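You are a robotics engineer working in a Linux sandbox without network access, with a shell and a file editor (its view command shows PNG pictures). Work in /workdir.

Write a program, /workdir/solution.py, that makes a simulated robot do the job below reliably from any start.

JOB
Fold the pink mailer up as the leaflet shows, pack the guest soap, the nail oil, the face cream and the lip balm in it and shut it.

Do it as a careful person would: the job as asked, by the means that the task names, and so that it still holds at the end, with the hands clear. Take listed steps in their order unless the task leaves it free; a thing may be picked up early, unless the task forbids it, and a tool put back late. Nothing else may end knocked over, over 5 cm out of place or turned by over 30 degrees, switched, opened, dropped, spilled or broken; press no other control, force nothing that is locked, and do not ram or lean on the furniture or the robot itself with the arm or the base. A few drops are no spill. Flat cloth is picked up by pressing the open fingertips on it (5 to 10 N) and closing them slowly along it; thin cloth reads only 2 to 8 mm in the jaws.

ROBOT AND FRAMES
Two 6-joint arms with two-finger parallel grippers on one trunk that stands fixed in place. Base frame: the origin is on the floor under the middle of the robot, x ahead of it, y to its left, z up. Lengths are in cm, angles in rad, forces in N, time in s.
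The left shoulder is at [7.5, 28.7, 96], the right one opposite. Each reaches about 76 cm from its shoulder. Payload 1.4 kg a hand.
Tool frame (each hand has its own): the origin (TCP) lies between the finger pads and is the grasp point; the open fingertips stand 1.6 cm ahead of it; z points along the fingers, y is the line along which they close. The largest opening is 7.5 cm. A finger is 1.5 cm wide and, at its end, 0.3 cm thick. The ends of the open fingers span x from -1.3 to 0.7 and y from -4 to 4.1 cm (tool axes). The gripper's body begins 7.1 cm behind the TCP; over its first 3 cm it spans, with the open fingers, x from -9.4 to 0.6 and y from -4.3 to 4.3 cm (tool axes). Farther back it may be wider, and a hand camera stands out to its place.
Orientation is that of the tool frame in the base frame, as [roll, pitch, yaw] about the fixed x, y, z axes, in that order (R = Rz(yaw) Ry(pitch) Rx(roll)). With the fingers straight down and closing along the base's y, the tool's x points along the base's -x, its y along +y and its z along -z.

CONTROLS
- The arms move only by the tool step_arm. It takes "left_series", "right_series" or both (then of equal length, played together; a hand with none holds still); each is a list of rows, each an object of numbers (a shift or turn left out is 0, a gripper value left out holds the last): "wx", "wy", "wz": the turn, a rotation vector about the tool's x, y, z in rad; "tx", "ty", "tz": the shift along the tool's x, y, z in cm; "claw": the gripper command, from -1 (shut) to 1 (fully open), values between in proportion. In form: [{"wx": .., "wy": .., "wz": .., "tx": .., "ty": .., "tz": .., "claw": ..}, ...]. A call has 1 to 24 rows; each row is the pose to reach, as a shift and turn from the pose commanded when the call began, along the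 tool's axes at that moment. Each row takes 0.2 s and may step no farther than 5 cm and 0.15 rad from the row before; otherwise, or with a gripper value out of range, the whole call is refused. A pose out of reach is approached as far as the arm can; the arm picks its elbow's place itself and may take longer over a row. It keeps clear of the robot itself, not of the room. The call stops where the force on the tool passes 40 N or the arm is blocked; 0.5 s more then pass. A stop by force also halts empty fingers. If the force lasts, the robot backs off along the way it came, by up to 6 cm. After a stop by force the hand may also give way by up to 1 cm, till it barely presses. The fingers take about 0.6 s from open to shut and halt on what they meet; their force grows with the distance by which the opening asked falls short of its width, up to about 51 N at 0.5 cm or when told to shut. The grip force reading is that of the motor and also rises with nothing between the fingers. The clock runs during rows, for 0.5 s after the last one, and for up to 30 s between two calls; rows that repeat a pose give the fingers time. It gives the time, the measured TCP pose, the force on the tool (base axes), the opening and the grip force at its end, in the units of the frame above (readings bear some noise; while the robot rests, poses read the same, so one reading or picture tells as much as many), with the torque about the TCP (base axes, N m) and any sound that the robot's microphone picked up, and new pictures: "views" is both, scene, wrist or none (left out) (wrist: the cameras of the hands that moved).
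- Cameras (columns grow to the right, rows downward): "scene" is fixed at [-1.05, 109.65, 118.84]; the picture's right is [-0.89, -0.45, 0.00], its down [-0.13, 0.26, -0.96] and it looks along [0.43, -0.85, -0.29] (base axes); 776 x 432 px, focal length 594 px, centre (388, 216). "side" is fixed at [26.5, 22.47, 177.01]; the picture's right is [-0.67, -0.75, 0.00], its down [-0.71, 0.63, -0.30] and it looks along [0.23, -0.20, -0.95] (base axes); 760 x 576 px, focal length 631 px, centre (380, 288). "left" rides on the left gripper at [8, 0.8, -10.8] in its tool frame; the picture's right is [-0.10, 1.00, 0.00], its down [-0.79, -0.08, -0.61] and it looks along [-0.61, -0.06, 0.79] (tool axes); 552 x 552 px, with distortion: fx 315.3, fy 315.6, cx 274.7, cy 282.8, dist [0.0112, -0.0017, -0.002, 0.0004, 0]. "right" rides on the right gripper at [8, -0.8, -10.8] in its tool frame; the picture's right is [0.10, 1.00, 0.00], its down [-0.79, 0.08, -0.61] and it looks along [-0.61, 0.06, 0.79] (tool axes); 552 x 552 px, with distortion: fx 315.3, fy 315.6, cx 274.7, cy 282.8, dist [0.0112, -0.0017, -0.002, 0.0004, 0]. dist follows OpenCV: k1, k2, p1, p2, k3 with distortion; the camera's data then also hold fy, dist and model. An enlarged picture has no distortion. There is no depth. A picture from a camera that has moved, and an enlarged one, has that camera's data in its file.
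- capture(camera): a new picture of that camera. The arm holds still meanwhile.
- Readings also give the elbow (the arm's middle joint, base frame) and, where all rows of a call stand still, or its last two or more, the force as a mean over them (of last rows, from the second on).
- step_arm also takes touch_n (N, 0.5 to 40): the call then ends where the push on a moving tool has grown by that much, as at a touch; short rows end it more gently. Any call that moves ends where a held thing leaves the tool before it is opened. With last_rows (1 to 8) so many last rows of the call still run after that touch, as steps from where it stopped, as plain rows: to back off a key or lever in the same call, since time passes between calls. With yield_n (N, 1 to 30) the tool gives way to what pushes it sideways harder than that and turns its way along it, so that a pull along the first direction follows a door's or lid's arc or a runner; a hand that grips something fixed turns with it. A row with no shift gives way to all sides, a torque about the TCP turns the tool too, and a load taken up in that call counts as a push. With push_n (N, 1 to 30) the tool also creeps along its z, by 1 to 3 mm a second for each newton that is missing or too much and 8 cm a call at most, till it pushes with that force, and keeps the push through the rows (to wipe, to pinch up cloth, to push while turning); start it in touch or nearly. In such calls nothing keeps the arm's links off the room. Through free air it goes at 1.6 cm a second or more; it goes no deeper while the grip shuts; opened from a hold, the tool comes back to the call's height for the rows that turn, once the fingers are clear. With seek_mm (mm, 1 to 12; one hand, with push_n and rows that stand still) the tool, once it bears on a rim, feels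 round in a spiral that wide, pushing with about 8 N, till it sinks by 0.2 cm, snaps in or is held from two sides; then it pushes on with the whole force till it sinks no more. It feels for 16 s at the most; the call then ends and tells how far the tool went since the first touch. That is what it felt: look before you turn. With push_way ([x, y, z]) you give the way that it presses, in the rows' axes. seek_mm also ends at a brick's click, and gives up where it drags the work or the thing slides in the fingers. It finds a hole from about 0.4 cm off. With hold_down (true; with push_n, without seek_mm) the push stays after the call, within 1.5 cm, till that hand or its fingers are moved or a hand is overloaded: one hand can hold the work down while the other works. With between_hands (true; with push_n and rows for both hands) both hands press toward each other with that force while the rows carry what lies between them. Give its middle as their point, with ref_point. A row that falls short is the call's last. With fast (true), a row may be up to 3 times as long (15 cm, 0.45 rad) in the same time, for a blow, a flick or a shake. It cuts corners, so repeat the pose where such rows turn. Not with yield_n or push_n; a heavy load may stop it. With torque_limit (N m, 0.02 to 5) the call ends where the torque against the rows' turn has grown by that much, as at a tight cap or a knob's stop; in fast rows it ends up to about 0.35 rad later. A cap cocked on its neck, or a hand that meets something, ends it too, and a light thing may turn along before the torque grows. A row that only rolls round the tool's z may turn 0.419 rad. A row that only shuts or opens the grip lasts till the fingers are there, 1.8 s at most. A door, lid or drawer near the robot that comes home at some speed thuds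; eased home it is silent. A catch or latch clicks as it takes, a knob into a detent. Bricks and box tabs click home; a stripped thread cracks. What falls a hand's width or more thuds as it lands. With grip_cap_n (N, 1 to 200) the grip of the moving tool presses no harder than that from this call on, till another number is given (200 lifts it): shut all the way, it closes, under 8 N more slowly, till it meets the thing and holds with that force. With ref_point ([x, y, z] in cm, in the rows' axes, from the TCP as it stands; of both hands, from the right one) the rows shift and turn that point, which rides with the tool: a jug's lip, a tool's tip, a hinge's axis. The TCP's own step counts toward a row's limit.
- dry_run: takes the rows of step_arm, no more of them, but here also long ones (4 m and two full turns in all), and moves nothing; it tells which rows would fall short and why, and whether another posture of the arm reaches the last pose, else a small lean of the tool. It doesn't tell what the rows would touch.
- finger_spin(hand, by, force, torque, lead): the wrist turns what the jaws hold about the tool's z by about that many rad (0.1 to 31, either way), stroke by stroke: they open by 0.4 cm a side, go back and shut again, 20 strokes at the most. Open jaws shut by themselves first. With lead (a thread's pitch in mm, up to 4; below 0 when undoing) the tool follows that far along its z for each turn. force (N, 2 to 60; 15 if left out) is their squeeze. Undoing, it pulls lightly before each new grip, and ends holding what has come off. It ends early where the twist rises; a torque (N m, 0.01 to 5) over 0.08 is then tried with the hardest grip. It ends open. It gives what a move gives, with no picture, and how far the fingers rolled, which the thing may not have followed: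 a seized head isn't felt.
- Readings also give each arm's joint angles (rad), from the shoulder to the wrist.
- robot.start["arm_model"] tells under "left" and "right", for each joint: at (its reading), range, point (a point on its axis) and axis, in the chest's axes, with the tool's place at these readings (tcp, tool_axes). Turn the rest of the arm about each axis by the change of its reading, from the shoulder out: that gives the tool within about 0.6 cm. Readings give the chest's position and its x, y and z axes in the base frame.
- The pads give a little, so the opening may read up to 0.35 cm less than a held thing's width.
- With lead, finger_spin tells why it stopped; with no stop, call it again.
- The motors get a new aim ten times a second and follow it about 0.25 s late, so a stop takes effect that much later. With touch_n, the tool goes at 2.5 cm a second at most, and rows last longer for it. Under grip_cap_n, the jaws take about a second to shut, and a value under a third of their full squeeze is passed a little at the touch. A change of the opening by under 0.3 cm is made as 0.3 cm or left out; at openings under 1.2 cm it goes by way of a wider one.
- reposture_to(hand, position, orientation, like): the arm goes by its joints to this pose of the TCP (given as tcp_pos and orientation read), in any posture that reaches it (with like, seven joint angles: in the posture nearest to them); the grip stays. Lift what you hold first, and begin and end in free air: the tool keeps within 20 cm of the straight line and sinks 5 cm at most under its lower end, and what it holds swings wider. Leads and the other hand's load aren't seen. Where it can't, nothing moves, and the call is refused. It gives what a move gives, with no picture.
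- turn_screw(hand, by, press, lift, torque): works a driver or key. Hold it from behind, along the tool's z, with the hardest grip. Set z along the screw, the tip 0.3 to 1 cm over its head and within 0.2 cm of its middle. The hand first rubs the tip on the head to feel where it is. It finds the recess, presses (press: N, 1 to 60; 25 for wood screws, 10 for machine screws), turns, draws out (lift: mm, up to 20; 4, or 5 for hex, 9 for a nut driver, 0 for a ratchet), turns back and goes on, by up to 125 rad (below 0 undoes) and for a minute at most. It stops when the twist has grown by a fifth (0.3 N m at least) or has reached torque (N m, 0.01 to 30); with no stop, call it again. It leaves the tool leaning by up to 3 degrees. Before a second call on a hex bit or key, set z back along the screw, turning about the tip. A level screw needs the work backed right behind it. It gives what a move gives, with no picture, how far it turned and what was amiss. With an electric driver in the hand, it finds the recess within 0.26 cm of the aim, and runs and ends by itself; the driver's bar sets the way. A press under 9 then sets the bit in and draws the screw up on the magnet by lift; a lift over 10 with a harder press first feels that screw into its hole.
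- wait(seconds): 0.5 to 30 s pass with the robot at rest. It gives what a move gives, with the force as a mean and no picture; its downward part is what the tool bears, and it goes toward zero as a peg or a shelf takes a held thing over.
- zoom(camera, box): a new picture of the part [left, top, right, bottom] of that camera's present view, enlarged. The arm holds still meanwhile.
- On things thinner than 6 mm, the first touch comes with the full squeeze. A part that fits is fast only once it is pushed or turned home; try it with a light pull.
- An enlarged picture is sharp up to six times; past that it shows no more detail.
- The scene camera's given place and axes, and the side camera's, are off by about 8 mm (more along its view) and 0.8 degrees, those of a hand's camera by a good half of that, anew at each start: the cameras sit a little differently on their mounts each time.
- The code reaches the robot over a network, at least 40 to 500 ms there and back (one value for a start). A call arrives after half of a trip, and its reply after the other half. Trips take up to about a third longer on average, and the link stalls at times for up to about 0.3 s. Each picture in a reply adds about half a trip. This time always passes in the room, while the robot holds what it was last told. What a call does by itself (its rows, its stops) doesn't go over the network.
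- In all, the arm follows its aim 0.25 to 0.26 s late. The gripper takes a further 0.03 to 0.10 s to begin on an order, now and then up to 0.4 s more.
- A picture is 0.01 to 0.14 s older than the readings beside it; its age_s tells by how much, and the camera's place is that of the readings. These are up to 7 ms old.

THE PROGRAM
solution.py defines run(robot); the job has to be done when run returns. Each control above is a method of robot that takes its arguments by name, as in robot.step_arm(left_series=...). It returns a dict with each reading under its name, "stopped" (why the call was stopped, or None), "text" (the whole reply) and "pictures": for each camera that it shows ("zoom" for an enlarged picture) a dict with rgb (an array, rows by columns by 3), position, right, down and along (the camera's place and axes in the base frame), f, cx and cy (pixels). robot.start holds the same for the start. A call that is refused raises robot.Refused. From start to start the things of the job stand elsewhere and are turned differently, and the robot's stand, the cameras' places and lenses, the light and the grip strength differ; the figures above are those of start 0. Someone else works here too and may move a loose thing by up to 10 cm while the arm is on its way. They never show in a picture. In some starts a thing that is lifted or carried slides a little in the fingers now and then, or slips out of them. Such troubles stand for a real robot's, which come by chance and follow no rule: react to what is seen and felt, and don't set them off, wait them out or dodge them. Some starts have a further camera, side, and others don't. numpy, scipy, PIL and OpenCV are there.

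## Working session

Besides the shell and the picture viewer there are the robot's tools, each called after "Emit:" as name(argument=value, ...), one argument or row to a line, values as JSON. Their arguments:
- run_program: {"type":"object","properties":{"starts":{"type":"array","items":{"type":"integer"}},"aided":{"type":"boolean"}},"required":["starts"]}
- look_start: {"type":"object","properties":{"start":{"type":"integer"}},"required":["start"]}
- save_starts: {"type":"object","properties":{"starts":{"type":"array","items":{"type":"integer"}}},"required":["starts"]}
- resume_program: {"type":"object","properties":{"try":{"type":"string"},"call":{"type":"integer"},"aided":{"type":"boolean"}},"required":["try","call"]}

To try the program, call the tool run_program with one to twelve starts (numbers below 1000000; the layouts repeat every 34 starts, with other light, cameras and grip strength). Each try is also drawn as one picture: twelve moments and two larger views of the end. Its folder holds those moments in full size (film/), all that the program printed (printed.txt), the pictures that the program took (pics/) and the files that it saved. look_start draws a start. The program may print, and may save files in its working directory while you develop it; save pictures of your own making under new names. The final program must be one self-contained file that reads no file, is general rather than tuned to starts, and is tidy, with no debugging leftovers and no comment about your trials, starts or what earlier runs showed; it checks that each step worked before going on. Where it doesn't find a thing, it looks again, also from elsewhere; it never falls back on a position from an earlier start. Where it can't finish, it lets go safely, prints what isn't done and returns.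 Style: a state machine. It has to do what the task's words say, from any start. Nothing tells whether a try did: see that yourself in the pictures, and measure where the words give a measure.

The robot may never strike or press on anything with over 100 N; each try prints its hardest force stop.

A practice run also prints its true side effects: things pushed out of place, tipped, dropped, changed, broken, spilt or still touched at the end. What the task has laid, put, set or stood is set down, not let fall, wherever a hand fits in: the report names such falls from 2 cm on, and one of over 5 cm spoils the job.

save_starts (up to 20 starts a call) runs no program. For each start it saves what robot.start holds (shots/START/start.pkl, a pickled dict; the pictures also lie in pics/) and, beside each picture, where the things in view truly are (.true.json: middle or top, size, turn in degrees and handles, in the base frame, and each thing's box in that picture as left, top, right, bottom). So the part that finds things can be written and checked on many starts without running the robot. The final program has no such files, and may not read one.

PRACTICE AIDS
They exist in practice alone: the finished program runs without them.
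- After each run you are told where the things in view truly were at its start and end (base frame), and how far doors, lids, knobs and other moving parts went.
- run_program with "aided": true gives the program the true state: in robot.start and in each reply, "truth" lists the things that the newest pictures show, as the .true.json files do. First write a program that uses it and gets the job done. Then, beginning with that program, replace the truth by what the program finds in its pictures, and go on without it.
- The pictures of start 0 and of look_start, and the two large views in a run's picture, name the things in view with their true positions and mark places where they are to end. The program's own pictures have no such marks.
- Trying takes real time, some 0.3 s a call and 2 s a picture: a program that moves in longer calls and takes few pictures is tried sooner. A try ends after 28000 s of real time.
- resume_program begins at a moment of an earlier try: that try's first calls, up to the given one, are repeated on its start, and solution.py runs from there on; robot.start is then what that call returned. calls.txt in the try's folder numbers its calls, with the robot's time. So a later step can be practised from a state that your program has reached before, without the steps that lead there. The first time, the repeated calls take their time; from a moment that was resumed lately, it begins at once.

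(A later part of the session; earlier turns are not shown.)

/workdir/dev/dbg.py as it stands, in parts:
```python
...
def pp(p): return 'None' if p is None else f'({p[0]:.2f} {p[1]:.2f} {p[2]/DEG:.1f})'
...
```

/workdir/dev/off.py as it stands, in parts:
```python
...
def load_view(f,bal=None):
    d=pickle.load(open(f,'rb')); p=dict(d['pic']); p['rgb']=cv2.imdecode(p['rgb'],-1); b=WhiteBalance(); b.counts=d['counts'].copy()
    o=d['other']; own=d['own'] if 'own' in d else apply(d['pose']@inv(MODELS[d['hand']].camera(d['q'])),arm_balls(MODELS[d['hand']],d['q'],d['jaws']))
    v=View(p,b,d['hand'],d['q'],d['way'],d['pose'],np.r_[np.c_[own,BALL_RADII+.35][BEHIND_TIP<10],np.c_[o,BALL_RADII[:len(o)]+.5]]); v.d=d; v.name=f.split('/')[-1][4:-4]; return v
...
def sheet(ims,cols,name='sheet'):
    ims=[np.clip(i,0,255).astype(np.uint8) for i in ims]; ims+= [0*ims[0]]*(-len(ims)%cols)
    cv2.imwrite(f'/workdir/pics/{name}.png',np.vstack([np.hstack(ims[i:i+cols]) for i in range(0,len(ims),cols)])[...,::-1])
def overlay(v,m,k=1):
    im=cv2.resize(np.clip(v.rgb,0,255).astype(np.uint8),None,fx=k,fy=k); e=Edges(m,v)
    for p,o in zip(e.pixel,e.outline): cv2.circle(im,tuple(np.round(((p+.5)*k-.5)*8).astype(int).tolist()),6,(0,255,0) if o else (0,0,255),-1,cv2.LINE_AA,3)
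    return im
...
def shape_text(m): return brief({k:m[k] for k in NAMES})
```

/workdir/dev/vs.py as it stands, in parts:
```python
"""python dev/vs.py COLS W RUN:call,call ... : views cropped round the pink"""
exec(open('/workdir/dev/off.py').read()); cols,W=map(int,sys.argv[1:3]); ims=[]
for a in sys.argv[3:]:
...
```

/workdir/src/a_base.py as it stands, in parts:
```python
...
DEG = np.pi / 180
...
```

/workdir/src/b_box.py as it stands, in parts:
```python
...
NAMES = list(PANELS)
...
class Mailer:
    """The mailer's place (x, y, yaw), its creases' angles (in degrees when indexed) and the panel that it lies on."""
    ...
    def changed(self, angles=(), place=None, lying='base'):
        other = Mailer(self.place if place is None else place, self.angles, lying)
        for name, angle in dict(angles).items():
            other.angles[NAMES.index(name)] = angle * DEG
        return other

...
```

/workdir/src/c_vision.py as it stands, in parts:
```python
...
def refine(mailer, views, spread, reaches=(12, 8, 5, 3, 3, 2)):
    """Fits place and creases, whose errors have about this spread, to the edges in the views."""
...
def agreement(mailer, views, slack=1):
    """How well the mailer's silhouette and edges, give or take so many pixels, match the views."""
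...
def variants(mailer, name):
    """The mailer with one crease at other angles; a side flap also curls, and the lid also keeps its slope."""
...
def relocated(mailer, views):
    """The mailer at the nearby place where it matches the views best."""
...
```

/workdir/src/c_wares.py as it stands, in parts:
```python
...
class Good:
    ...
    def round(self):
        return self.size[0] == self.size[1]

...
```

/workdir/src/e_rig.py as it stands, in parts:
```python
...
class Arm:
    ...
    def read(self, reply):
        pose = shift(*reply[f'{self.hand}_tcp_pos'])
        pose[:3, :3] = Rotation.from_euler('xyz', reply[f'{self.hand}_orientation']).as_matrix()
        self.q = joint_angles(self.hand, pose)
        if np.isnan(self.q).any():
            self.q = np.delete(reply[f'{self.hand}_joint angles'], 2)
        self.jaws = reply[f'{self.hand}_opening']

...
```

```bash
cd /workdir && for s in 8 13 22 17 12; do python dev/sum.py 055 $s; done
```

```text
== 055_start8
SURVEY 55 true (48.72 15.20 73.7) (48.70 15.20 74.0) est (48.93 15.29 73.7) misfit 30 views 20 / 23 spots 0 edge 27.8 board [ 54. -21.  74.]
turning_page drag > 65  (42 9 88) 
[r-0.40 @65] T:74 right missed card; > 80  
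turning_page [r-0.38 @80] T:89 right missed card; > 95  
turning_page [r-0.38 @95] T:104 right missed card; > 110  
turning_page [r-0.39 @110] T:119 right missed card; > 125  lbe=3
turning_page [r-0.40 @125] T:134 right missed card; > 140  
turning_page [r-0.35 @140] T:146 right lost card; > 151  
turning_page [r-0.39 @151] T:160 right missed card; > 166  
turning_page [r-0.41 @166] > 186  front=59 back=31
front [r-0.44 @186] > 203  front=73
front [r-0.07 @203] > 220  front=81
back carry > 232  (35 10 6) 
[l-0.32 @232] > 251  back=80
ear l front ear carry > 262  (36 2 -20) 
[l-0.19 @262] > 275  front=75 lfe=85
ear l back ear [l-0.90 @275] > 288  back=70 lbe=82
ear r front ear carry > 299  (35 9 13) 
[r-0.36 @299] > 313  rfe=88
ear r back ear carry > 324  (33 16 -6) 
[r-1.14 @324] > 337  rbe=84
tilting l carry > 348  (37 10 -6) 
[l-0.05 @348] > 360  lo=29
tilting r [r-0.09 @360] > 372  ro=30
rolls l [l-1.87 @372] <click, click> > 416  front=89 back=88 lbe=84 lo=51 rbe=90 ro=90 lt=41 li=64 rt=93 ri=86 ERR lt+6 li-6 rt+12
ridge r [r-0.71 @416] > 432   ERR lt+6 li-5
ridge l [l-0.33 @432] > 447  lt=49
roll l [l-1.30 @447] > 466  lo=90 lt=93 li=86 ERR lt+19 rfe-5
ridge r [r-0.54 @466] > 481   ERR lt+19 rfe-5
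ridge l [l-0.05 @481] <click, click> > 499  rfe=82 ERR rfe-8
pack guest soap locate take T:512 guest soap is not in right hand; > 516  
pack guest soap locate take packed pack nail oil locate take packed pack face cream locate take packed pack lip balm locate take packed tuck carry > 591  (43 14 5) 
[r-0.62 @591] > 607  tuck=57
wing l [l-0.78 @607] > 628  lw=86
wing r carry > 640  (34 3 6) 
[r-0.74 @640] > 661  rw=88
shutting carry > 676  (36 5 29) 
[l-0.31 @676] > 699  tuck=95 lid=88
END 701 2072.5 clicks 4 cpu 275 {'left': array([0.
== 055_start13
SURVEY 52 true (51.97 31.39 115.9) (51.99 31.40 116.0) est (51.26 31.67 116.0) misfit 32 views 20 / 23 spots 0 edge 28.5 board [ 48. -16.  74.]
turning_page drag > 62  (48 24 115) 
drag > 72  (41 14 102) 
[r-0.40 @72] T:81 right missed card; > 87  
turning_page [r-0.38 @87] > 107  (41 15 100) front=61 back=37
front [r-0.24 @107] > 128  front=71
front [r-0.15 @128] > 146  front=82
back carry > 157  (36 22 18) 
[l-0.30 @157] > 176  back=80
ear l front ear carry > 187  (44 20 9) 
[l-0.46 @187] > 201  lfe=89
ear l back ear [l-0.80 @201] > 215  back=72 lfe=82 lbe=81
ear r front ear [r-0.15 @215] > 230  rfe=89
ear r back ear carry > 241  (42 25 9) 
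[r-1.04 @241] > 255  rbe=84
tilting l [l-0.00 @255] > 267  lo=29
tilting r [l-0.10 @267] > 279  rfe=88 ro=29
rolls l carry > 290  (42 18 26) rt=3
[l-1.90 @290] <click, click> > 334  front=91 back=88 lfe=87 lbe=83 lo=51 rbe=74 ro=91 rt=93 lt=39 li=67 ri=86 ERR lt+5 li-5 rt+14
ridge r [r-0.05 @334] > 349  rbe=96 ERR lt+5
ridge l carry > 360  (39 15 11) lfe=89 ERR rbe+6
[l-0.50 @360] > 375  lt=52 li=63
roll l [l-1.29 @375] > 394  lo=89 lt=93 li=86 ERR rbe+6
ridge r carry > 405  (39 19 13)  ERR lt+21
[r-0.06 @405] > 420   ERR rbe+6
ridge l [l-0.17 @420] <click, click> > 435  
pack guest soap locate take packed pack nail oil locate take T:459 nail oil has been moved; > 463  
pack nail oil locate take packed pack face cream locate take packed pack lip balm locate carry > 513  (36 8 1) 
pack lip balm locate take packed tuck carry > 540  (38 21 6) 
[r-0.54 @540] > 556  tuck=58
wing l [l-0.96 @556] > 577  lw=88
wing r carry > 590  (37 11 20) 
[r-0.82 @590] > 611  rw=89
shutting [l-0.62 @611] > 632  tuck=90 lid=91
END 634 1961.5 clicks 4 cpu 302 {'left': array([0.
== 055_start22
SURVEY 54 true (47.21 32.87 -90.1) (47.21 32.87 -90.1) est (45.68 33.23 -89.7) misfit 166 views 20 / 24 spots 0 edge 25.5 board [ 47. -10.  74.]
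turning_page [l-0.07 @54] > 75  (46 33 -90) front=62 back=37
front [l-0.07 @75] T:79 a move was cut short: stopped in row 11 (right hand): arm was blocked (hand on something outside); commanded pose is now measured one; > 86  (44 32 -87) 
front [l-0.14 @86] > 104  front=81
back carry > 115  (33 23 -10) front=78
[l-0.38 @115] > 134  back=82 lid=-3 lbe=4 rbe=-3
ear l front ear carry > 147  (35 15 -35) tuck=-4 lw=-3 ERR lw-5
[l-0.12 @147] > 161  back=78 lid=0 tuck=0 lbe=0 lw=0 rbe=0 lfe=87
ear l back ear carry > 172  (32 18 -13) 
[l-0.80 @172] > 186  back=71 lbe=82
ear r front ear carry > 199  (41 27 6) 
[r-0.44 @199] {204 ] right hand out of reach, : r} T:204 a move was cut short: out of reach; > 211  
ear r front ear [r-0.37 @211] > 224  rfe=87
ear r back ear carry > 235  (32 28 -2) front=71
[r-0.62 @235] > 249  front=75 lfe=86 rbe=86
tilting l carry > 260  (39 23 10) 
[l-0.02 @260] > 273  lo=30 lt=3
tilting r [l-0.12 @273] > 285  ro=29
rolls l carry > 296  (43 19 27) 
[l-2.26 @296] > 341  front=90 back=84 lbe=41 lo=53 lt=34 ro=90 li=72 rt=93 ri=86 ERR rt+15 ri-16
ridge r carry > 352  (44 22 23)  ERR rt+15
[r-0.05 @352] <click, click> > 367  back=88 rbe=84 ERR li+6
ridge l [l-0.64 @367] > 382  lfe=91 lbe=46 lt=57 li=62
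roll l [l-1.34 @382] > 401  lbe=100 lo=92 lt=93 li=86 ERR rbe-7
ridge l [l-0.32 @401] <click, click> > 416  
pack guest soap locate take packed pack nail oil locate take packed pack face cream locate carry > 469  (30 10 5) lw=-5 ERR lw-5 (-0.38 0.03 0.7)
pack face cream locate take packed pack lip balm locate take packed tuck carry > 512  (38 23 10) 
[r-0.56 @512] > 528  tuck=58
wing l [l-0.82 @528] > 550  lw=88
wing r [r-1.06 @550] T:561 right lost card; > 567  lid=4 rw=24
wing r [r-1.19 @567] > 586  lid=0 rw=91
shutting carry > 601  (38 11 36) 
[l-0.30 @601] > 622  (37 11 38) tuck=89 rw=74 lid=88 ERR rw-16
END 624 1891.8 clicks 4 cpu 289 {'left': array([0.
== 055_start17
SURVEY 55 true (36.22 28.84 30.1) (36.21 28.83 29.9) est (36.82 28.59 29.8) misfit 74 views 19 / 24 spots 0 edge 24.5 board [ 48. -14.  74.]
turning_page drag > 65  (36 21 -1) 
drag > 74  (37 21 -7) 
[l-0.28 @74] T:80 left lost card; > 85  back=3
turning_page [l-0.31 @85] > 106  back=34 front=62
front [l-0.17 @106] > 124  front=82
back [r-0.51 @124] > 142  back=79
ear l front ear [l-0.22 @142] > 155  front=76 lfe=85
ear l back ear carry > 168  (37 22 27) 
[l-0.70 @168] > 182  back=72 lbe=82
ear r front ear [r-0.14 @182] > 197  rfe=87
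ear r back ear carry > 209  (33 22 27) 
[r-1.12 @209] > 224  rbe=84
tilting l carry > 235  (44 22 13) back=76 rfe=85 lid=-6 tuck=5 ro=-5 rt=4 ri=3 ERR lid-7 tuck+5 ro-5 (0.45 0.17 0.0)
[l-0.01 @235] > 247  back=72 lid=0 ro=0 ri=0 lo=27
tilting r [l-0.18 @247] > 260  tuck=0 rt=0 ro=28
rolls r carry > 272  (38 16 -10) 
[r-2.14 @272] > 316  front=90 back=83 lbe=89 lo=90 ro=52 lt=93 li=86 rt=40 ri=65 ERR lt+15 li-15 rt+6 ri-5
ridge l [l-0.12 @316] <click, click> > 331  back=87 rbe=84 ERR rt+5 ri-5
ridge r carry > 342  (34 22 20)  ERR ri-5
[r-0.33 @342] > 357  front=88 rfe=91 rt=58 ri=59 ERR rt+7 ri-7
roll r carry > 368  (37 11 14) front=91 ERR rt+9 ri-8
[r-1.26 @368] > 387  (37 14 14) front=86 rt=55 ri=63 ERR lfe-5 ri-7
ridge r carry > 398  (32 18 17) front=90 rt=50 ri=67
[r-0.67 @398] > 413  rt=57 ri=62
roll r carry > 424  (37 13 12) back=92 lid=-5 ERR lid-5
[r-1.22 @424] > 443  back=88 lid=0 lfe=80 ro=89 rt=93 ri=86 ERR lfe-10 rt+21
ridge r carry > 454  (32 19 19) lfe=14 ERR rt+20 ri-20
[r-0.12 @454] <click, click> > 469  lfe=85
pack guest soap locate take {480 ] right hand out of reach, : r} T:486 a move was cut short: out of reach; > 491  
pack guest soap locate take {502 ] right hand out of reach, : r} T:508 a move was cut short: out of reach; > 513  
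   (x3 more)
pack guest soap locate take {590 ] right hand out of reach, : r} T:596 a move was cut short: out of reach; > 601  lw=3
pack guest soap locate take {612 ] right hand out of reach, : r} T:619 a move was cut short: out of reach; > 624  
pack guest soap locate take {635 ] right hand out of reach, : r} T:641 a move was cut short: out of reach; > 646  
   (x2 more)
pack guest soap locate packed pack nail oil locate take {742 ] right hand out of reach, : r} T:748 a move was cut short: out of reach; > 753  
pack nail oil locate carry > 769  (34 11 18) 
pack nail oil locate take <thud> T:787 nail oil is not in right hand; > 792  
pack nail oil locate take packed pack face cream locate take packed pack lip balm locate take packed tuck carry > 860  (40 20 11) 
[r-0.54 @860] > 876  tuck=58
wing l [l-0.78 @876] > 898  lw=86
wing l [l-0.53 @898] > 915  lw=92
wing r carry > 928  (33 6 11) 
[r-0.71 @928] > 949  lid=3 rw=19
wing r [r-0.77 @949] > 969  lid=0 rw=89
shutting carry > 984  (34 5 41) 
[l-0.27 @984] > 1005  tuck=94 lid=82 ERR lid-9
shutting T:1005 hands cannot get at mailer; > 1009  tuck=97 lw=112 ERR lid-9 tuck+9
shutting T:1009 hands cannot get at mailer; > 1013  rw=112 ERR lid-10 tuck+9 lw+19
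shutting T:1013 hands cannot get at mailer; > 1017   ERR lid-8 tuck+9 lw+19
shutting T:1017 hands cannot get at mailer; > 1021   ERR lid-8 lw+18 rw+23
shutting T:1021 hands cannot get at mailer; > 1025  lw=106 ERR lid-8 lw+14 rw+23
shutting T:1025 hands cannot get at mailer; > 1029  tuck=103 ERR lid-7 lw+12 rw+23
END 1031 3113.2 clicks 4 cpu 574 {'left': array([0
== 055_start12
SURVEY 53 true (42.66 6.50 -17.3) (42.65 6.50 -17.3) est (43.17 6.63 -17.3) misfit 38 views 20 / 22 spots 0 edge 27.5 board [ 43. -33.  74.]
turning_page [l-0.20 @53] > 74  (44 7 -17) front=63 back=36
front [l-0.11 @74] > 95 n4 front=78
back [r-0.49 @95] T:104 right lost card; > 110  back=52
back [r-0.38 @110] T:115 right lost card; > 121  
back [r-0.38 @121] T:126 right lost card; > 132  
   (x21 more)
back [r-0.41 @367] T:372 right lost card; END 376 1083.7 clicks 0 cpu 165 {'left': array([0.
```

```bash
cd /workdir
cat > /tmp/a.py <<'E'
exec(open('/workdir/dev/off.py').read())
def look(run,n):
    d=pickle.load(open(f'/workdir/runs/{run}/look{n:03d}.pkl','rb'))
    fs=sorted(glob.glob(f'/workdir/runs/{run}/view*.pkl'),key=lambda f:int(f.split('view')[-1][:-5])); fs=[f for f in fs if int(f.split('view')[-1][:-5])<=n][-2:]
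    def M(x): return Mailer(x['place'],x['angles'],x['lying'])
    return d,[load_view(f) for f in fs],M(d['exp']),M(d['seen']),M(d['found'])
E
cat /tmp/a.py | tail -5 >> dev/off.py
cat > /tmp/a.py <<'E'
exec(open('/workdir/dev/off.py').read())
ims=[]
for run,n in (('055_start5',572),('055_start6',635)):
    d,V,exp,seen,found=look(run,n)
    true=found.changed(d['A'],place=d['p'])
    print(shape_text(exp),'\n',shape_text(found),'\n',shape_text(true),agreement(found,V),agreement(true,V),agreement(exp,V), d['loose'])
    for v in V: ims+=[overlay(v,found)]
sheet(ims,2)
E
python /tmp/a.py
```

```text
front=90 back=90 lid=90 tuck=90 lfe=90 lbe=90 lo=90 lt=93 li=86 lw=89 rfe=90 rbe=90 ro=90 rt=93 ri=86 rw=92 
 front=90 back=90 lid=82 tuck=97 lfe=90 lbe=90 lo=90 lt=93 li=86 lw=89 rfe=90 rbe=90 ro=90 rt=93 ri=86 rw=88 
 front=89 back=90 lid=91 tuck=89 lfe=90 lbe=90 lo=90 lt=93 li=86 lw=89 rfe=90 rbe=90 ro=90 rt=94 ri=86 rw=91 851.5447882892498 896.0807380473942 290.74666902255467 ['lid', 'tuck']
front=90 back=90 lid=90 tuck=90 lfe=90 lbe=90 lo=90 lt=93 li=86 lw=91 rfe=90 rbe=90 ro=90 rt=93 ri=86 rw=89 
 front=90 back=90 lid=81 tuck=110 lfe=90 lbe=90 lo=90 lt=93 li=86 lw=108 rfe=90 rbe=90 ro=90 rt=93 ri=86 rw=108 
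 front=89 back=90 lid=91 tuck=88 lfe=90 lbe=90 lo=90 lt=93 li=86 lw=91 rfe=90 rbe=90 ro=90 rt=93 ri=86 rw=108 787.8728089911756 738.9465748473716 394.23525035920244 ['lid', 'tuck']
```

View /workdir/pics/sheet.png

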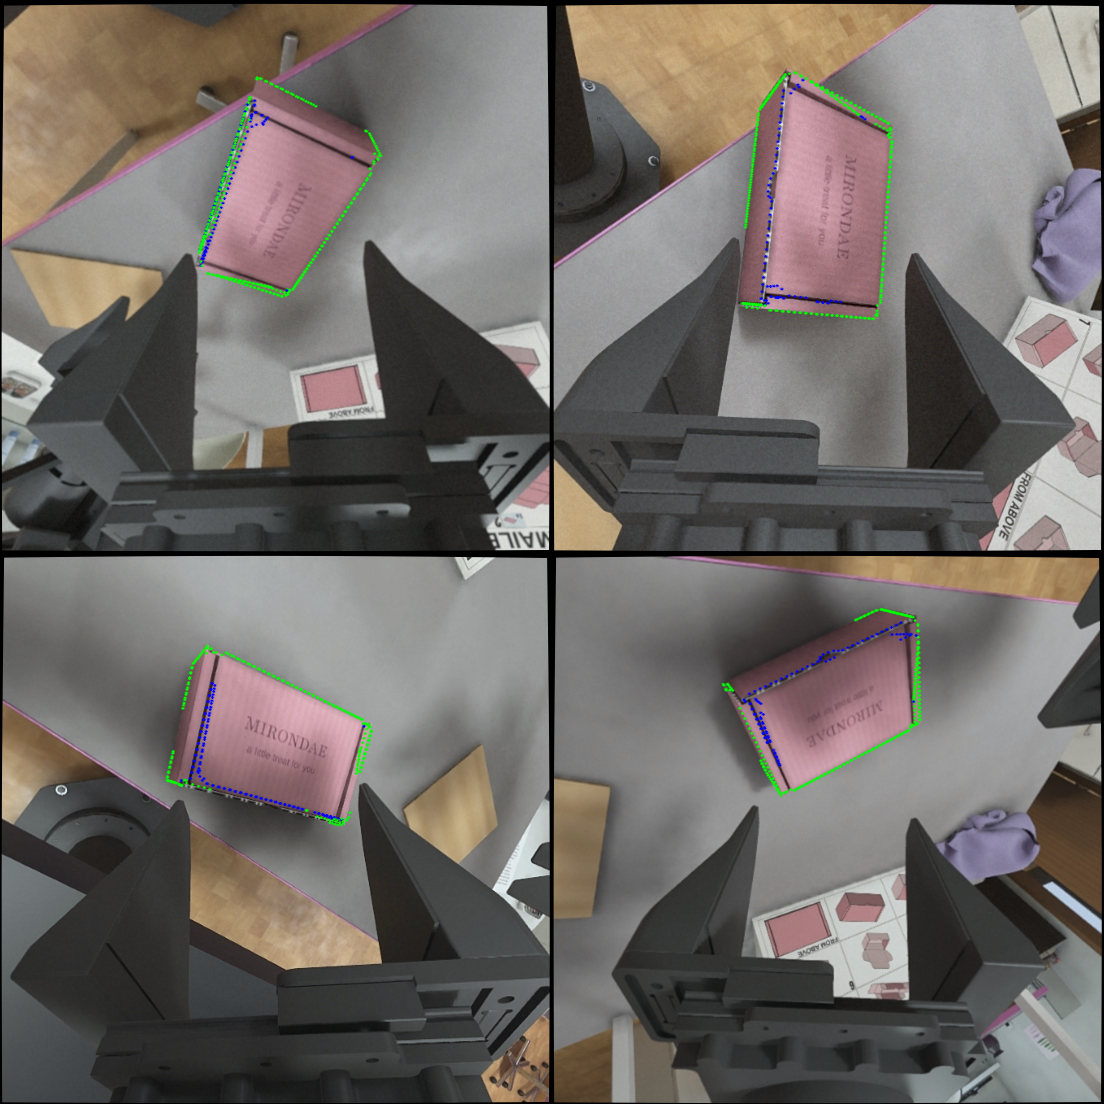

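```bash
cd /workdir && cat > /tmp/a.py <<'E'
exec(open('/workdir/dev/off.py').read())
for run,n in (('055_start5',572),('055_start6',635),('055_start17',1005),('055_start8',699),('055_start13',632),('055_start22',622)):
    d,V,exp,seen,found=look(run,n)
    spread = np.r_[1, 1, 4 * DEG, [0.01*DEG]*len(NAMES)]
    out=[]
    for lid in (91.3,88,85,82,78,74):
        m=refine(exp.changed({'lid':lid},place=found.place),V,spread,(5,3,3,2))[0]
        out.append(f'{lid}: '+' '.join(f'{agreement(m,[v]):.0f}' for v in V))
    print(run,' | '.join(out))
E
python /tmp/a.py; grep -l "shutting" runs/054*/log.txt; for s in 0 1 2 3 4 15; do python dev/sum.py 054 $s | grep -A1 shutting | head -5; done
```

```text
055_start5 91.3: 373 499 | 88: 339 499 | 85: 321 498 | 82: 338 488 | 78: 317 479 | 74: 299 456
055_start6 91.3: 366 379 | 88: 357 376 | 85: 354 364 | 82: 355 365 | 78: 356 375 | 74: 348 352
055_start17 91.3: 480 444 | 88: 487 441 | 85: 496 427 | 82: 462 421 | 78: 415 432 | 74: 381 411
055_start8 91.3: 421 397 | 88: 431 398 | 85: 429 390 | 82: 423 391 | 78: 387 377 | 74: 374 363
055_start13 91.3: 479 466 | 88: 481 472 | 85: 468 449 | 82: 422 443 | 78: 412 434 | 74: 407 423
055_start22 91.3: 433 478 | 88: 440 461 | 85: 446 427 | 82: 422 416 | 78: 376 408 | 74: 352 443
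runs/054_start0/log.txt
shutting [l-0.58 @705] > 717  (36 7 16) tuck=45 lw=105 rw=112 lid=55 ERR lw+16 rw+22
shutting [l-0.00 @717] T:723 left lost card; > 728  (40 8 14) tuck=54 ERR tuck-7 lw+15 rw+21
shutting [l-0.00 @728] T:734 left lost card; > 739  (45 9 20)  ERR tuck-6 lw+13 rw+21
shutting [l-0.00 @739] T:745 left lost card; > 750  (49 11 16) lid=52 ERR lw+11 rw+20
shutting [l-0.00 @750] T:756 left lost card; > 761  (54 13 12) lid=48 lw=94 ERR tuck-6 lw+6 rw+21
```

```bash
cd /workdir && cat src/f_strokes.py
```

```text
# ---------------------------------------------------------------- strokes

def hand_pose(at, heading=0, lean=0, pitch=0, twist=0, outer=0):
    """The tool poses that put the fingertips at a point; angles are in degrees.

    The heading (from v) tells which way is outward. The hand leans that way, pitches in the plane of its
    fingers and twists about its own axis. The point lies `outer` cm outward of the middle between the tips.
    """
    corner = 0.6 * np.abs(np.sin(pitch * DEG))
    return (shift(*np.transpose(at)) @ turn(EZ, heading * DEG) @ turn(EX, -lean * DEG) @ shift(0, -outer, corner)
            @ turn(EY, pitch * DEG) @ shift(z=TIP) @ turn(EZ, twist * DEG) @ DOWN)


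def spot(u, v, z):
    return np.column_stack(np.broadcast_arrays(u, v, z))


def steps(first, last, most):
    """Evenly spaced values after the first, up to the last."""
    return np.linspace(first, last, int(np.ceil(abs(last - first) / most)) + 1)[1:]


def heading_of(direction):
    return np.arctan2(-direction[0], direction[1]) / DEG


def rest_angle(angle, dwell=0.0):
    """Where a crease springs back to after it was held at an angle for so long."""
    return (0.66 - 0.12 * np.exp(-dwell / 7)) * (angle - 12)


def effort(rest, angle):
    """The share of its full moment with which a crease that rests at one angle resists being held at another."""
    return np.clip((angle - rest) / (12 + 0.6 * rest), -1, 1)


def side_parts(side):
    return [name for name in NAMES if side in name and 'wing' not in name]


def card_gaps(mailer, poses, openings, touched=(), behind=0.0):
    """How far hands stay from the card, but for fingertips on the touched panels; gaps near the tips count for more."""
    back, radii = BEHIND_TIP[:len(HAND_BALLS)], HAND_BALLS[:, 3]
    balls = hand_balls(mailer.pose @ poses, openings)
    distance = np.minimum(mailer.distance(balls, [name for name in NAMES if name not in touched]),
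                          np.where(back > behind, mailer.distance(balls, touched), np.inf))
    return ((distance - radii) * np.clip(7 / back, 1, 3)).min(-1)


@dataclasses.dataclass
class Key:
    """A moment of a stroke: the mailer's shape, and pose, opening and push for each of the stroke's ways."""
    shape: Mailer
    pose: np.ndarray = None
    opening: np.ndarray = 0.0
    force: np.ndarray = 0.0
    touched: tuple = ()
    behind: float = 4.5
    pace: float = 1.0
    dwell: float = 0.0
    held: bool = True
    steered: bool = False
    pinched: bool = False


class Stroke:
    """Many ways for a hand to make one stroke on the mailer, while the other hand may hold it down."""

    def __init__(self, mailer, random, count, **first):
        self.mailer, self.random, self.count = mailer, random, count
        self.holding = lambda: holding_down(self, (-11, -21), (22, 21))
        self.latest, self.keys, self.pause = Key(mailer, **first), [], None
        self.gaps, self.costs = np.full(count, 9.0), np.zeros(count)
        self.suits, self.sequels = dict.fromkeys(SIDE, np.zeros(count)), []

    def between(self, low, high):
        return self.random.uniform(low, high, self.count)

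    def either(self, *values):
        return self.random.choice(values, self.count)

    def add(self, **changes):
        key = self.latest = dataclasses.replace(self.latest, **{'dwell': 0.0, 'pinched': False, **changes})
        key.opening, key.force = np.broadcast_to(key.opening, self.count), np.broadcast_to(key.force, (self.count, 3))
        self.keys.append(key)
        if changes.keys() & {'shape', 'pose', 'opening'}:
            self.keep_clear(key.shape)

    def hold_during(self, work, force):
        """The hand presses down, and pauses while the other one works."""
        self.add(force=self.latest.force * [1, 1, 0] - force * EZ, pace=1.3)
        self.pause = len(self.keys) - 1
        for key in work[::-2]:
            if key.held:
                self.keep_clear(key.shape)

    def keep_clear(self, shape):
        key, clear = self.latest, self.gaps > 0
        gaps = card_gaps(shape, key.pose[clear], key.opening[clear], key.touched, key.behind)
        self.gaps[clear] = np.minimum(self.gaps[clear], gaps)

    def leg(self, way, k):
        """The poses, openings and forces of the rows that lead to key k."""
        last, key = self.keys[k - 1:k + 1]
        begin, end = last.pose[way] @ shift(z=TIP), key.pose[way] @ shift(z=TIP)
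        move = as_six(inv(begin) @ end)
        size = max(np.linalg.norm(move[:3]), np.linalg.norm(move[3:]) / 0.1, abs(key.opening[way] - last.opening[way]) / 1.2,
                   np.linalg.norm(key.force[way] - last.force[way]) / 2.5, 0.01)
        count = [np.ceil(size / key.pace)]
        return (np.array([begin @ nudge(six) @ shift(z=-TIP) for six in subdivided([0 * move, move], count)]),
                subdivided([last.opening[way], key.opening[way]], count), subdivided([last.force[way], key.force[way]], count))


def holding_down(work, low, high):
    """Both fingertips press on card between two corners that stays flat while the other hand works."""
    flat = np.flatnonzero(np.all([key.shape.frames()[:, 2, 2] > np.cos(8 * DEG) for key in work.keys if key.held], 0))
    ways = work.random.uniform([*low, -180, -56, 2], [*high, 180, 30, 7], (80000, 5))
    for x, y in itertools.product((-1, 1), (-1j, 1j)):
        corner = ways[:, :2] @ [1, 1j] + (x + y * (ways[:, 4] / 2 + 0.7)) * np.exp(1j * ways[:, 2] * DEG)
        ways = ways[np.isin(panel_at(np.c_[corner.real, corner.imag]), flat)]
    u, v, heading, pitch, opening = ways[:10000].T
    stroke = Stroke(work.mailer, work.random, len(u), touched=np.array(NAMES)[flat], behind=6, opening=opening, pace=0.7)
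    stroke.costs += np.maximum(np.maximum(np.abs(u) - HALF_DEPTH, np.abs(v) - HALF_WIDTH), 0) / 80
    for height in (3, 0):
        stroke.add(pose=hand_pose(spot(u, v, CARD + height), heading, 0, pitch))
    stroke.hold_during(work.keys, 19)
    stroke.add(force=0.0)
    stroke.add(pose=stroke.keys[0].pose)
    return stroke


class Hook(Stroke):
    """The pad of the outer finger catches the edge of a panel and takes it along as a level crease folds."""

    def aim(self, crease, panel, edge, leans, pitches=(-50, 50), lying='base'):
        self.crease, self.panel, self.edge, self.lying = crease, panel, edge, lying
        self.away = np.cross(EZ, CREASE_AXIS[NAMES.index(panel)])
        self.lean, self.pitch, self.twist = self.between(*leans), self.between(*pitches), self.either(0, 180)
        self.costs += np.abs(self.pitch) / pitches[1] / 3

    def move(self, angle, depth, push=0.0, squeeze=None, down=0.0, gap=0.0, raised=0.0, **changes):
        """The edge lies so deep on the pad, which pushes across the card, squeezes along it and presses down."""
        shape = self.mailer.changed({self.crease: angle}, lying=self.lying)
        opening = np.interp(angle, [15, 50], [WIDE, 2.5])
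        frame = shape.frame(self.panel)
        along, normal = frame[:3, :3] @ self.away, frame[:3, 2]
        rise = np.arctan2(along[2], along @ self.away)
        slope = np.maximum((90 - self.lean) * DEG, rise)[:, None]
        tip = (apply(frame, self.edge) - depth * (np.cos(slope) * self.away + np.sin(slope) * EZ)
               - CARD / 2 * normal + gap * self.away + raised * EZ)
        lever = ((self.edge - CREASE_AT[NAMES.index(self.crease)]) @ self.away)[:, None] - depth * (slope == rise)
        push = push * CREASE_MOMENT[self.crease] / lever
        if squeeze is None:
            squeeze = push * np.tan(np.maximum(slope - rise + np.interp(angle, [60, 90, 125, 150], [-15, 15, 25, 15]) * DEG, 0))
        self.add(shape=shape, pose=hand_pose(tip, heading_of(self.away), self.lean, self.pitch, self.twist, opening / 2),
                 opening=opening, force=push * normal - squeeze * along - down * EZ, **changes)

    def fold(self, angle, depth, dwell):
        """Folds the crease to an angle, and goes back with it till it is at rest."""
        start = self.mailer[self.crease]
        rest = max(rest_angle(angle, dwell), start)
        self.move(start, depth, gap=depth, raised=depth + 2)
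        self.move(start, depth, gap=depth)
        for now in np.r_[start, steps(start, angle, 17)]:
            self.move(now, depth, effort(start, now), pace=0.9, dwell=dwell * (now == angle), steered=now > start)
        for now in steps(angle, rest, 25):
            self.move(now, depth, effort(rest, now), pace=1.0, steered=False)
        self.move(rest, depth, gap=2.0)
        self.move(rest, depth, gap=2.5, raised=depth + 2.5, pace=1.5)
        return self


def front_edge(stroke):
    return spot(-11.43, stroke.between(2.8, 7.3) * stroke.either(-1, 1), 0)


def turning_page(mailer, random):
    """With the lid held down, the front is lifted like a page, which breaks the back crease.

    The fingers then take the front wall and set it down upright, which breaks its crease too.
    """
    stroke = Hook(mailer, random, 1200, touched=('front', 'base'))
    stroke.aim('back', 'front', front_edge(stroke), (6, 12), (-35, 35), 'back')
    stroke.holding = lambda: holding_down(stroke, (8, -12), (14, 12))

    def grip(back, front, opening=0.0, outer=0.0, lying='back', **changes):
        shape = mailer.changed({'back': back, 'front': front}, lying=lying)
        pose = hand_pose(stroke.edge + 2.8 * EX, heading_of(-EX), 90, stroke.pitch, stroke.twist, outer)
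        stroke.add(shape=shape, pose=shape.frame('front') @ pose, opening=opening, **changes)

    start = max(mailer['back'], 9)
    if mailer['back'] < 7:
        stroke.move(0, 0, gap=0.35, raised=2.5)
        stroke.move(0, 0, gap=0.35, pace=0.7)
        stroke.move(0, 0, gap=0.35, down=2.5)
        stroke.move(0, 0, squeeze=2.5, down=2.5, pace=0.4)
        stroke.move(0, 0, squeeze=7, down=5.5, pace=0.8)
        stroke.move(0, 0, squeeze=7, down=1.8, pace=0.25, dwell=0.1)
        stroke.move(0, 0, squeeze=7, pace=1.5)
        stroke.move(12, 0, 1, squeeze=7)
        stroke.move(32, 0, 1, squeeze=6.5, dwell=0.1)
        stroke.move(12, 0, squeeze=1)
        stroke.move(12, 0, gap=1.2)
    else:
        stroke.move(start, 2, gap=1.5, raised=4.5)
    stroke.move(start, 2, gap=1.2, pace=0.8)
    stroke.move(start, 2, squeeze=1.5)
    for now in steps(start, 62, 15):
        stroke.move(now, 2, effort(start, now), dwell=0.1 * (now == 62))
    grip(78, 0, 2.5, 1.1, behind=6, force=[2, 0, 0])
    grip(78, 0, dwell=5, pinched=True)
    grip(58, 30, force=0.0)
    grip(35, 55)
    grip(0, 90, held=False)
    grip(35, 110, lying='base', dwell=6)
    grip(35, 80, lying='base')
    stroke.add(shape=mailer.changed({'back': 35, 'front': 60}), opening=4.5)
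    stroke.add(pose=stroke.latest.pose @ shift(z=-5))
    return stroke


def raising_front(mailer, random, angle, dwell):
    stroke = Hook(mailer, random, 600, touched=('front',))
    stroke.aim('front', 'front', front_edge(stroke), (45 - min(mailer['front'], 60), 30))
    return stroke.fold(angle, 1.2, dwell)


def raising_back(mailer, random, angle, dwell):
    """The back wall is folded by way of a wing of the lid, whose creases are still stiff; one wing is kept flat."""
    stroke = Hook(mailer, random, 3000, touched=('left wing', 'right wing'))
    share = stroke.between(0.45, 0.7)
    sides = [s for side, s in SIDE.items() if mailer[f'{side} wing'] > mailer[f'{OTHER[side]} wing'] - 7 or mailer.rolled(side)]
    edge = spot(21.65 - 1.72 * share, stroke.either(*sides) * (8.2 + 4.87 * share), 0)
    stroke.aim('back', 'lid', edge, (25 - min(mailer['back'], 60), 45))
    return stroke.fold(angle, 2.4, dwell)


class Pinch(Stroke):
    """The fingers take a panel by its faces and move with it."""

    def take(self, panel, at, away, pitches, depth, opening=3.5):
        self.panel, self.away, self.depth = panel, away, depth
        self.pitch = self.between(*pitches)
        self.grip = hand_pose(at - depth * away, heading_of(away), 90, self.pitch, self.either(0, 180))
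        self.move(self.mailer, depth + 2.5, opening=opening, touched=(panel,), behind=depth + 3)
        self.move(self.mailer)
        self.add(opening=0.0, dwell=0.4, pinched=True)

    def move(self, shape, drawn=0.0, **changes):
        self.add(shape=shape, pose=shape.frame(self.panel) @ shift(*drawn * self.away) @ self.grip, **changes)

    def leave(self):
        self.add(opening=self.keys[0].opening, force=0.0, dwell=0.2, pace=1.0)
        self.move(self.latest.shape, self.depth + 2.5)
        return self


def taking_front(mailer, random, count=100):
    stroke = Pinch(mailer, random, count, held=False)
    stroke.take('front', spot(-11.43, stroke.between(-7, 7), 0), -EX, (-50, 50), 2.8)
    stroke.costs += np.abs(stroke.pitch) / 150
    return stroke


def tilting(mailer, random, side, angle):
    """The mailer is tilted onto a side flap, which the table so bends up."""
    stroke, name = taking_front(mailer, random, 500), f'{side} outer'
    rest = rest_angle(angle, 5)
    for now in np.r_[steps(0, angle, 15), steps(angle, 0, 15)]:
        stroke.move(mailer.changed({name: now}, lying=name), dwell=5 * (now == angle))
    stroke.latest.shape = mailer.changed({name: rest})
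    return stroke.leave()


def folding_ear(mailer, random, name, angle, dwell):
    return pushing(mailer, random, name, 4.2, (6.8, 7.7) if 'back' in name else (-7.7, -6.8), angle, dwell)


def pushing(mailer, random, name, radius, along, angle, dwell, steered=False):
    """The tip of the shut fingers pushes a panel to an angle and lets it spring back."""
    stroke = Stroke(mailer, random, 30000, touched=(name,), behind=1.5)
    along, start = stroke.between(*along), mailer[name]
    way = np.sign(angle - start)
    rest = max(rest_angle(angle, dwell), start) if way > 0 else start
    first = np.array([stroke.between(-80, 80), stroke.between(-80, 80), stroke.between(-180, 180)])
    change = random.normal(0, abs(angle - start) / 4, first.shape)
    stroke.costs += np.linalg.norm(change, axis=0) / 400

    def move(now, push=0.0, gap=0.0, drawn=0.0, **changes):
        lean, pitch, twist = first + change * (now - start) / (angle - start)
        pose = turn(EX, -lean * DEG) @ turn(EY, pitch * DEG) @ turn(EZ, twist * DEG)
        middle = mailer.by_crease(name, along, radius, now, -CARD / 2)
        normal = (mailer.by_crease(name, along, radius, now, way - CARD / 2) - middle)[0]
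        offset = gap + CARD / 2 + np.abs(normal @ pose[:, :3, :3]) @ [0.6, 0.3, 0]
        stroke.add(shape=mailer.changed({name: now}), **changes,
                   force=-normal * abs(push) * CREASE_MOMENT[name] / radius,
                   pose=shift(*(middle + np.outer(offset, normal)).T) @ pose @ shift(z=TIP + drawn) @ DOWN)

    move(start, gap=1.2, drawn=5)
    move(start, gap=1.2)
    for now in np.r_[start, steps(start, angle, 20)]:
        move(now, effort(start, now), pace=0.6, dwell=dwell * (now == angle), steered=steered and now != start)
    for now in steps(angle, rest, 25):
        move(now, effort(rest, now), pace=0.7, steered=False)
    move(rest, gap=1.2)
    move(rest, gap=1.2, drawn=5, pace=1.2)
    return stroke


def drawing_up(stroke, side, force):
    """The fingers take an ear of the back wall and draw that wall upright; a curled flap is first pushed aside."""
    shape, s, ear = stroke.latest.shape, SIDE[side], f'{side} back ear'
    upright, aside = {'back': 92, ear: 90}, {f'{side} outer': 35} if shape.curled(side) else {}
    grip = hand_pose((1.8, 9 * s, 2.6), heading_of(s * EY), 0, -s * stroke.between(25, 55), stroke.either(0, 180))
    first = shape.frame(ear) @ inv(shape.changed(upright).frame(ear)) @ grip
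    for inward, height in ((4, 7), (4, 3.7)) if aside else ():
        stroke.add(pose=shift(0, -s * inward, height) @ first, opening=1.0, touched=side_parts(side), behind=7.5)
    stroke.add(shape=shape.changed(aside), pose=shift(z=3.6) @ first, opening=3.0, touched=side_parts(side), behind=7.5)
    stroke.add(pose=first)
    stroke.add(opening=0.0, pace=0.6)
    stroke.add(shape=shape.changed(aside | upright), pose=grip, force=-force * np.array([0.5, 0, 0.86]), dwell=1)
    return stroke


def releasing(stroke, height):
    stroke.add(force=0.0)
    stroke.add(opening=3.5, pace=1.0)
    stroke.add(pose=shift(z=height) @ stroke.latest.pose, pace=1.4)
    return stroke


def righting(mailer, random, side):
    return releasing(drawing_up(Stroke(mailer, random, 300), side, 9), 5.5)


def holding_front(work):
    """The fingers hold the front wall upright and press it on the table."""
    stroke = taking_front(work.mailer, work.random, 1500)
    stroke.move(work.mailer.changed({'front': 92}), force=-3 * EZ)
    stroke.hold_during(work.keys, 15)
    stroke.add(force=0.0)
    return stroke.leave()


class Roll(Stroke):
    """A hand works on a side flap. Points and forces are complex numbers: outward is real, upward imaginary."""

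    def aim(self, side, pitches):
        self.sign, self.names = SIDE[side], [f'{side} {part}' for part in FLAP]
        self.start = np.array([self.mailer[name] for name in self.names])
        self.u, self.pitch, self.twist = self.between(-1, 1.5), -self.sign * self.between(*pitches), self.either(0, 180)
        self.latest.shape = self.mailer.changed({'front': 90})
        self.holding = lambda: holding_front(self)

    def shaped(self, angles):
        return self.mailer.changed({'front': 90, 'back': max(self.mailer['back'], 85), **dict(zip(self.names, angles))})

    def point(self, angles, v):
        """The place of a point on the flap's outer face."""
        at = self.shaped(angles).frame(self.names[2 * (v > 15.5)]) @ [0, self.sign * v, -CARD / 2, 1]
        return complex(self.sign * at[1], at[2])

    def move(self, angles, tip, lean=0.0, opening=0.0, force=0j, finger=-1, **changes):
        """Puts the tip of the inner (-1) or the outer (1) finger at a point."""
        pose = hand_pose(spot(self.u, self.sign * tip.real, tip.imag), heading_of(self.sign * EY), lean, self.pitch, self.twist, finger * opening / 2)
        self.add(shape=self.shaped(angles), pose=pose, opening=opening, force=[0, self.sign * force.real, force.imag], **changes)

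    def push(self, angles, force, opening, slant=0.0, offset=0j, **changes):
        """The inner finger pushes on the flap near its edge."""
        rise = sum(angles)
        lean = slant * np.interp(rise, [100, 220], [1, 0])
        bite = np.interp(rise, [90, 150], [1.8, 1.3]) + 1j * np.interp(rise, [150, 190], [0.3, 0])
        tip = self.point(angles, 21.37) + offset - np.exp(1j * np.maximum(90 - lean, rise) * DEG) * bite
        self.move(angles, tip, lean, opening, force * (1j - np.interp(rise, [45, 75], [1.5, 0])) * np.exp(1j * rise * DEG), **changes)


def rolling_side(mailer, random, side):
    """A side flap is pushed up and over the ears, and the fingers close on the double wall and hold it."""
    stroke = Roll(mailer, random, 2000)
    stroke.aim(side, (5, 45))
    start, slant = stroke.start, stroke.between(15, 40)
    if not mailer.curled(side):
        if not mailer.rolled(OTHER[side]):
            releasing(drawing_up(stroke, side, 4), 4.5)
        stroke.push(start, 0, 0, slant, -3 + 4j, touched=stroke.names, behind=4.5, pace=1.6)
        stroke.push(start, 0, 0, slant, 2.5 + 4j)
        sagged = max(start[0] - 14, 11)
        stroke.push((sagged, *start[1:]), 0, 0, slant, 2.0, pace=1.0)
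        for now in np.r_[sagged, steps(sagged, 90, 15)]:
            stroke.push((now, *start[1:] + 5 * (now > sagged)), 0.8, np.interp(now, [45, 90], [0, 5]), slant, pace=0.8)
        for angles, force in (((91, 22, 8), 1.6), ((91, 45, 12), 1.8), ((90, 70, 16), 2.0), ((89, 88, 24), 2.0)):
            if sum(angles) > 90 + sum(start[1:]):
                stroke.push(angles, force, 7.0, slant, pace=0.7, steered=True)
    else:
        stroke.move(start, stroke.point(start, 13.3) + 3 + 7j, slant, WIDE, finger=1, touched=side_parts(side), behind=5)
        for now, offset, force in ((start[0], 3, 0), (start[0], 1, 0), (75, 0.3, -1.2), (90, 0, -2.2)):
            stroke.move((now, *start[1:]), stroke.point((now, *start[1:]), 13.3) + offset, slant, WIDE, force, 1, pace=0.8)
        stroke.move((90, 50, 66), 5.0 + 4.9j, 15, 4.7, -2.5)
    for angles, tip, force in (((90, 80, 48), 5.3 + 3.5j, -1.5 - 2.5j), ((90, 85, 60), 5.7 + 2j, -3.5j), ((90, 85, 68), 6.1 + 1.3j, -2j)):
        stroke.move(angles, tip, 0, 9.6 - tip.real, force, touched=side_parts(side), steered=True, pace=0.5)
    stroke.move((90, 70, 110), 8.6 + 1.5j, 0, 0.78, -1, steered=False, dwell=1.5)
    stroke.hold_during([], 14)
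    stroke.add(force=0.0)
    for opening, tip in ((1.6, 9.8 + 1.5j), (7.0, 9.9 + 1.9j), (7.0, 9.9 + 5j), (7.0, 12 + 10j)):
        stroke.move((90, 80, 100), tip, 0, opening, finger=1, pace=1.0)
    return stroke


def rolling_sides(mailer, random, first):
    """While one hand holds the side that it has rolled, the other one rights the back wall and rolls the second side."""
    stroke, second = rolling_side(mailer, random, first), OTHER[first]
    upright = righting(stroke.keys[stroke.pause].shape, random, second)
    designs = [pressing_ridge] * int(mailer.curled(second)) + [rolling_side]
    stroke.sequels = [upright] + [design(upright.latest.shape, random, second) for design in designs]
    return stroke


def pressing_ridge(mailer, random, side):
    """The pad of the inner finger presses the top of a side down; the outer finger stands that side up if it has sprung open."""
    stroke = Roll(mailer, random, 2000, touched=side_parts(side), behind=5, pace=0.8)
    stroke.aim(side, (-20, 45))
    start, lean = stroke.start, stroke.between(57, 67)
    stroke.costs += np.abs(lean - 63) / 30
    upright, tip = (90, *start[1:]), 8.9 + 6.4j - 1.4 * np.exp(1j * (90 - lean) * DEG)
    if mailer.rolled(side):
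        for height in (3, 0.6):
            stroke.move(start, tip + height * 1j, lean, 5.2)
    else:
        for now, offset, force in ((start[0], 5 + 3j, 0), (start[0], 1.2, 0), (72, 0.2, -2), (90, 0, -4)):
            stroke.move((now, *start[1:]), stroke.point((now, *start[1:]), 12) + offset, lean, WIDE, force, 1)
        stroke.move(upright, tip, lean, 3.6, -4 - 1j)
        stroke.move(upright, tip, lean, 3.6, -4 - 12j, dwell=0.1)
    stroke.move((90, 90, min(start[2], 90)), tip - 0.4 - 0.5j, lean, 5.2, -3 - 21j, dwell=2.5, pace=0.3)
    stroke.move(upright, tip, lean, 5.2, pace=1.0)
    stroke.move(start, tip + 3 + 3j, lean, WIDE)
    stroke.move(start, tip + 8 + 7j, lean, WIDE, pace=1.4)
    return stroke


def folding_tuck(mailer, random, angle, dwell):
    """The fingers take the tuck and turn it, while they keep the lid upright."""
    stroke, start = Pinch(mailer, random, 3000), mailer['tuck']
    stroke.holding = lambda: holding_front(stroke)
    rest = max(rest_angle(angle, dwell), start)
    stroke.take('tuck', spot(27.45, stroke.between(-6, 6), 0), EX, (-85, 85), 3.2, 4.5)
    for now in steps(start, angle, 20):
        stroke.move(mailer.changed({'tuck': now}), force=1.3 * effort(start, now) * EX, dwell=dwell * (now == angle))
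    for now in steps(angle, rest, 25):
        stroke.move(mailer.changed({'tuck': now}), force=1.3 * effort(rest, now) * EX)
    return stroke.leave()


def folding_wing(mailer, random, side, angle, dwell):
    """A wing is pushed near the lid's crease, where that bears the push."""
    stroke = pushing(mailer, random, f'{side} wing', 3.9, (16.2, 17.0), angle, dwell, True)
    stroke.holding = lambda: holding_front(stroke)
    return stroke


def backing(work):
    """Both fingertips stand behind the back wall."""
    stroke = Stroke(work.mailer, work.random, 3000, touched=('back', 'lid'), behind=2.5, opening=WIDE, pace=0.7)
    lean, pitch, twist = stroke.between(-25, 25), stroke.between(5, 70), stroke.either(0, 180)
    for gap, raised in ((2.5, 3), (1.2, 0), (0.1, 0)):
        at = spot(5.83 + gap + 0.6 * np.cos(pitch * DEG), 0, 4.7 - np.abs(lean) / 16 + raised)
        stroke.add(pose=hand_pose(at, 0, lean, pitch, twist))
    stroke.hold_during(work.keys, 0)
    stroke.add(pose=stroke.keys[0].pose)
    return stroke


def shutting(mailer, random):
    """The fingers straddle the tuck's crease and lead the tuck in behind the front wall; the rear one presses the lid home.

    If the lid leans forward already, the push on the tuck would slide the box, so the other hand backs it.
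    """
    stroke = Stroke(mailer, random, 2000, held=mailer['lid'] > 30, touched=('lid', 'tuck'), behind=6, pace=0.6)
    stroke.holding = lambda: backing(stroke)
    v, pitch, twist = stroke.between(-2, 2), stroke.between(-35, 35), stroke.either(0, 180)
    start, slant = mailer['lid'], stroke.between(24, 32)
    stroke.costs += np.abs(pitch) / 80

    def straddle(lid, tuck, spread=0.0, drawn=0.0, **changes):
        shape, lean = mailer.changed({'lid': lid, 'tuck': tuck}), lid - slant
        tip, normal = shape.by_crease('tuck', v, 3.3), shape.frame('lid')[:3, 2]
        opening = spread + (shape.by_crease('lid', v, 0) - tip) @ normal / (spot(np.cos(lean * DEG), 0, np.sin(lean * DEG)) @ normal)
        stroke.add(shape=shape, pose=shift(z=drawn) @ hand_pose(tip, heading_of(-EX), lean, pitch, twist, opening / 2), opening=opening, **changes)

    def press(lid, lean, opening, drawn=0.0, **changes):
        shape = mailer.changed({'lid': lid, 'tuck': 180 - lid})
        pose = hand_pose(shape.by_crease('lid', v, 8.3), heading_of(-EX), lean, pitch, twist, -opening / 2)
        stroke.add(shape=shape, pose=shift(z=drawn) @ pose, opening=opening, **changes)

    straddle(start, mailer['tuck'], 1.5, 3.5)
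    straddle(start, mailer['tuck'], 1.5)
    for tuck, spread, force in ((90, 1.2, -3.5 * EZ), (115, 0.8, EX - 4.5 * EZ), (120, 0, -5 * EZ)):
        straddle(start, tuck, spread, force=turn(EY, -start * DEG)[:3, :3] @ force, steered=True)
    for now in steps(start, max(start + 2, 68), 18):
        straddle(now, 120, -0.3 * now / 68, force=-np.interp(now, [15, 45], [4.5, 2.2]) * EZ, pace=0.7, steered=False)
    press(78, 25, 4.2, force=-2.5 * EZ, pace=0.5)
    press(90, 0, 5.0, force=-4 * EZ, dwell=0.1, held=False)
    press(90, 0, 5.0, force=-12 * EZ, dwell=3)
    press(90, 0, 5.0, force=0.0, pace=1.0)
    press(90, 0, 5.0, 5)
    return stroke
```

```bash
cd /workdir && cat > /tmp/a.py <<'E'
exec(open('/workdir/dev/off.py').read())
for run,n in (('055_start5',572),('055_start6',635),('055_start17',1005)):
    d,V,exp,seen,found=look(run,n); loose,fixed=d['loose'],d['fixed']
    g=relocated(exp,V); print(run,'exp',pp(exp.place),'reloc',pp(g.place),'true',pp(d['p']),agreement(g,V),'seen',agreement(relocated(seen,V),V))
    spread = np.r_[1, 1, 4 * DEG, [(0.01 if name in fixed else 6 if name in loose else 2.5) * DEG for name in NAMES]]
    m=refine(g,V,spread,(8,5,3,3,2))[0]; print('  settled',pp(m.place),m['lid'],m['tuck'],agreement(m,V))
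    print('  ',[(round(o['lid']),round(agreement(o,V,2))) for o in variants(m,'lid')[-7:]])
E
python /tmp/a.py
```

```text
055_start5 exp (38.16 6.38 38.4) reloc (37.03 5.80 41.0) true (36.97 5.71 41.0) 861.4387885911808 seen 231.75790645205416
  settled (36.88 5.80 40.9) 92.25183385220738 88.84434778704531 823.1921060495231
   [(68, 748), (72, 760), (76, 798), (80, 843), (84, 872), (88, 906), (92, 901)]
055_start6 exp (35.32 2.31 23.7) reloc (34.68 2.13 24.3) true (34.54 2.16 24.2) 743.2772916045752 seen 156.10466396997856
  settled (34.65 2.19 23.9) 89.5656766003497 89.06556183020116 727.5983074159011
   [(68, 703), (72, 718), (76, 741), (80, 760), (84, 767), (88, 781), (92, 790)]
055_start17 exp (33.62 4.90 41.4) reloc (32.90 4.06 41.0) true (32.73 3.97 40.8) 916.6071352495596 seen 371.9645314194445
  settled (32.85 3.99 40.7) 81.86166500773552 94.1849355039348 929.0899894174595
   [(68, 807), (72, 834), (76, 884), (80, 936), (84, 948), (88, 943), (92, 939)]
```

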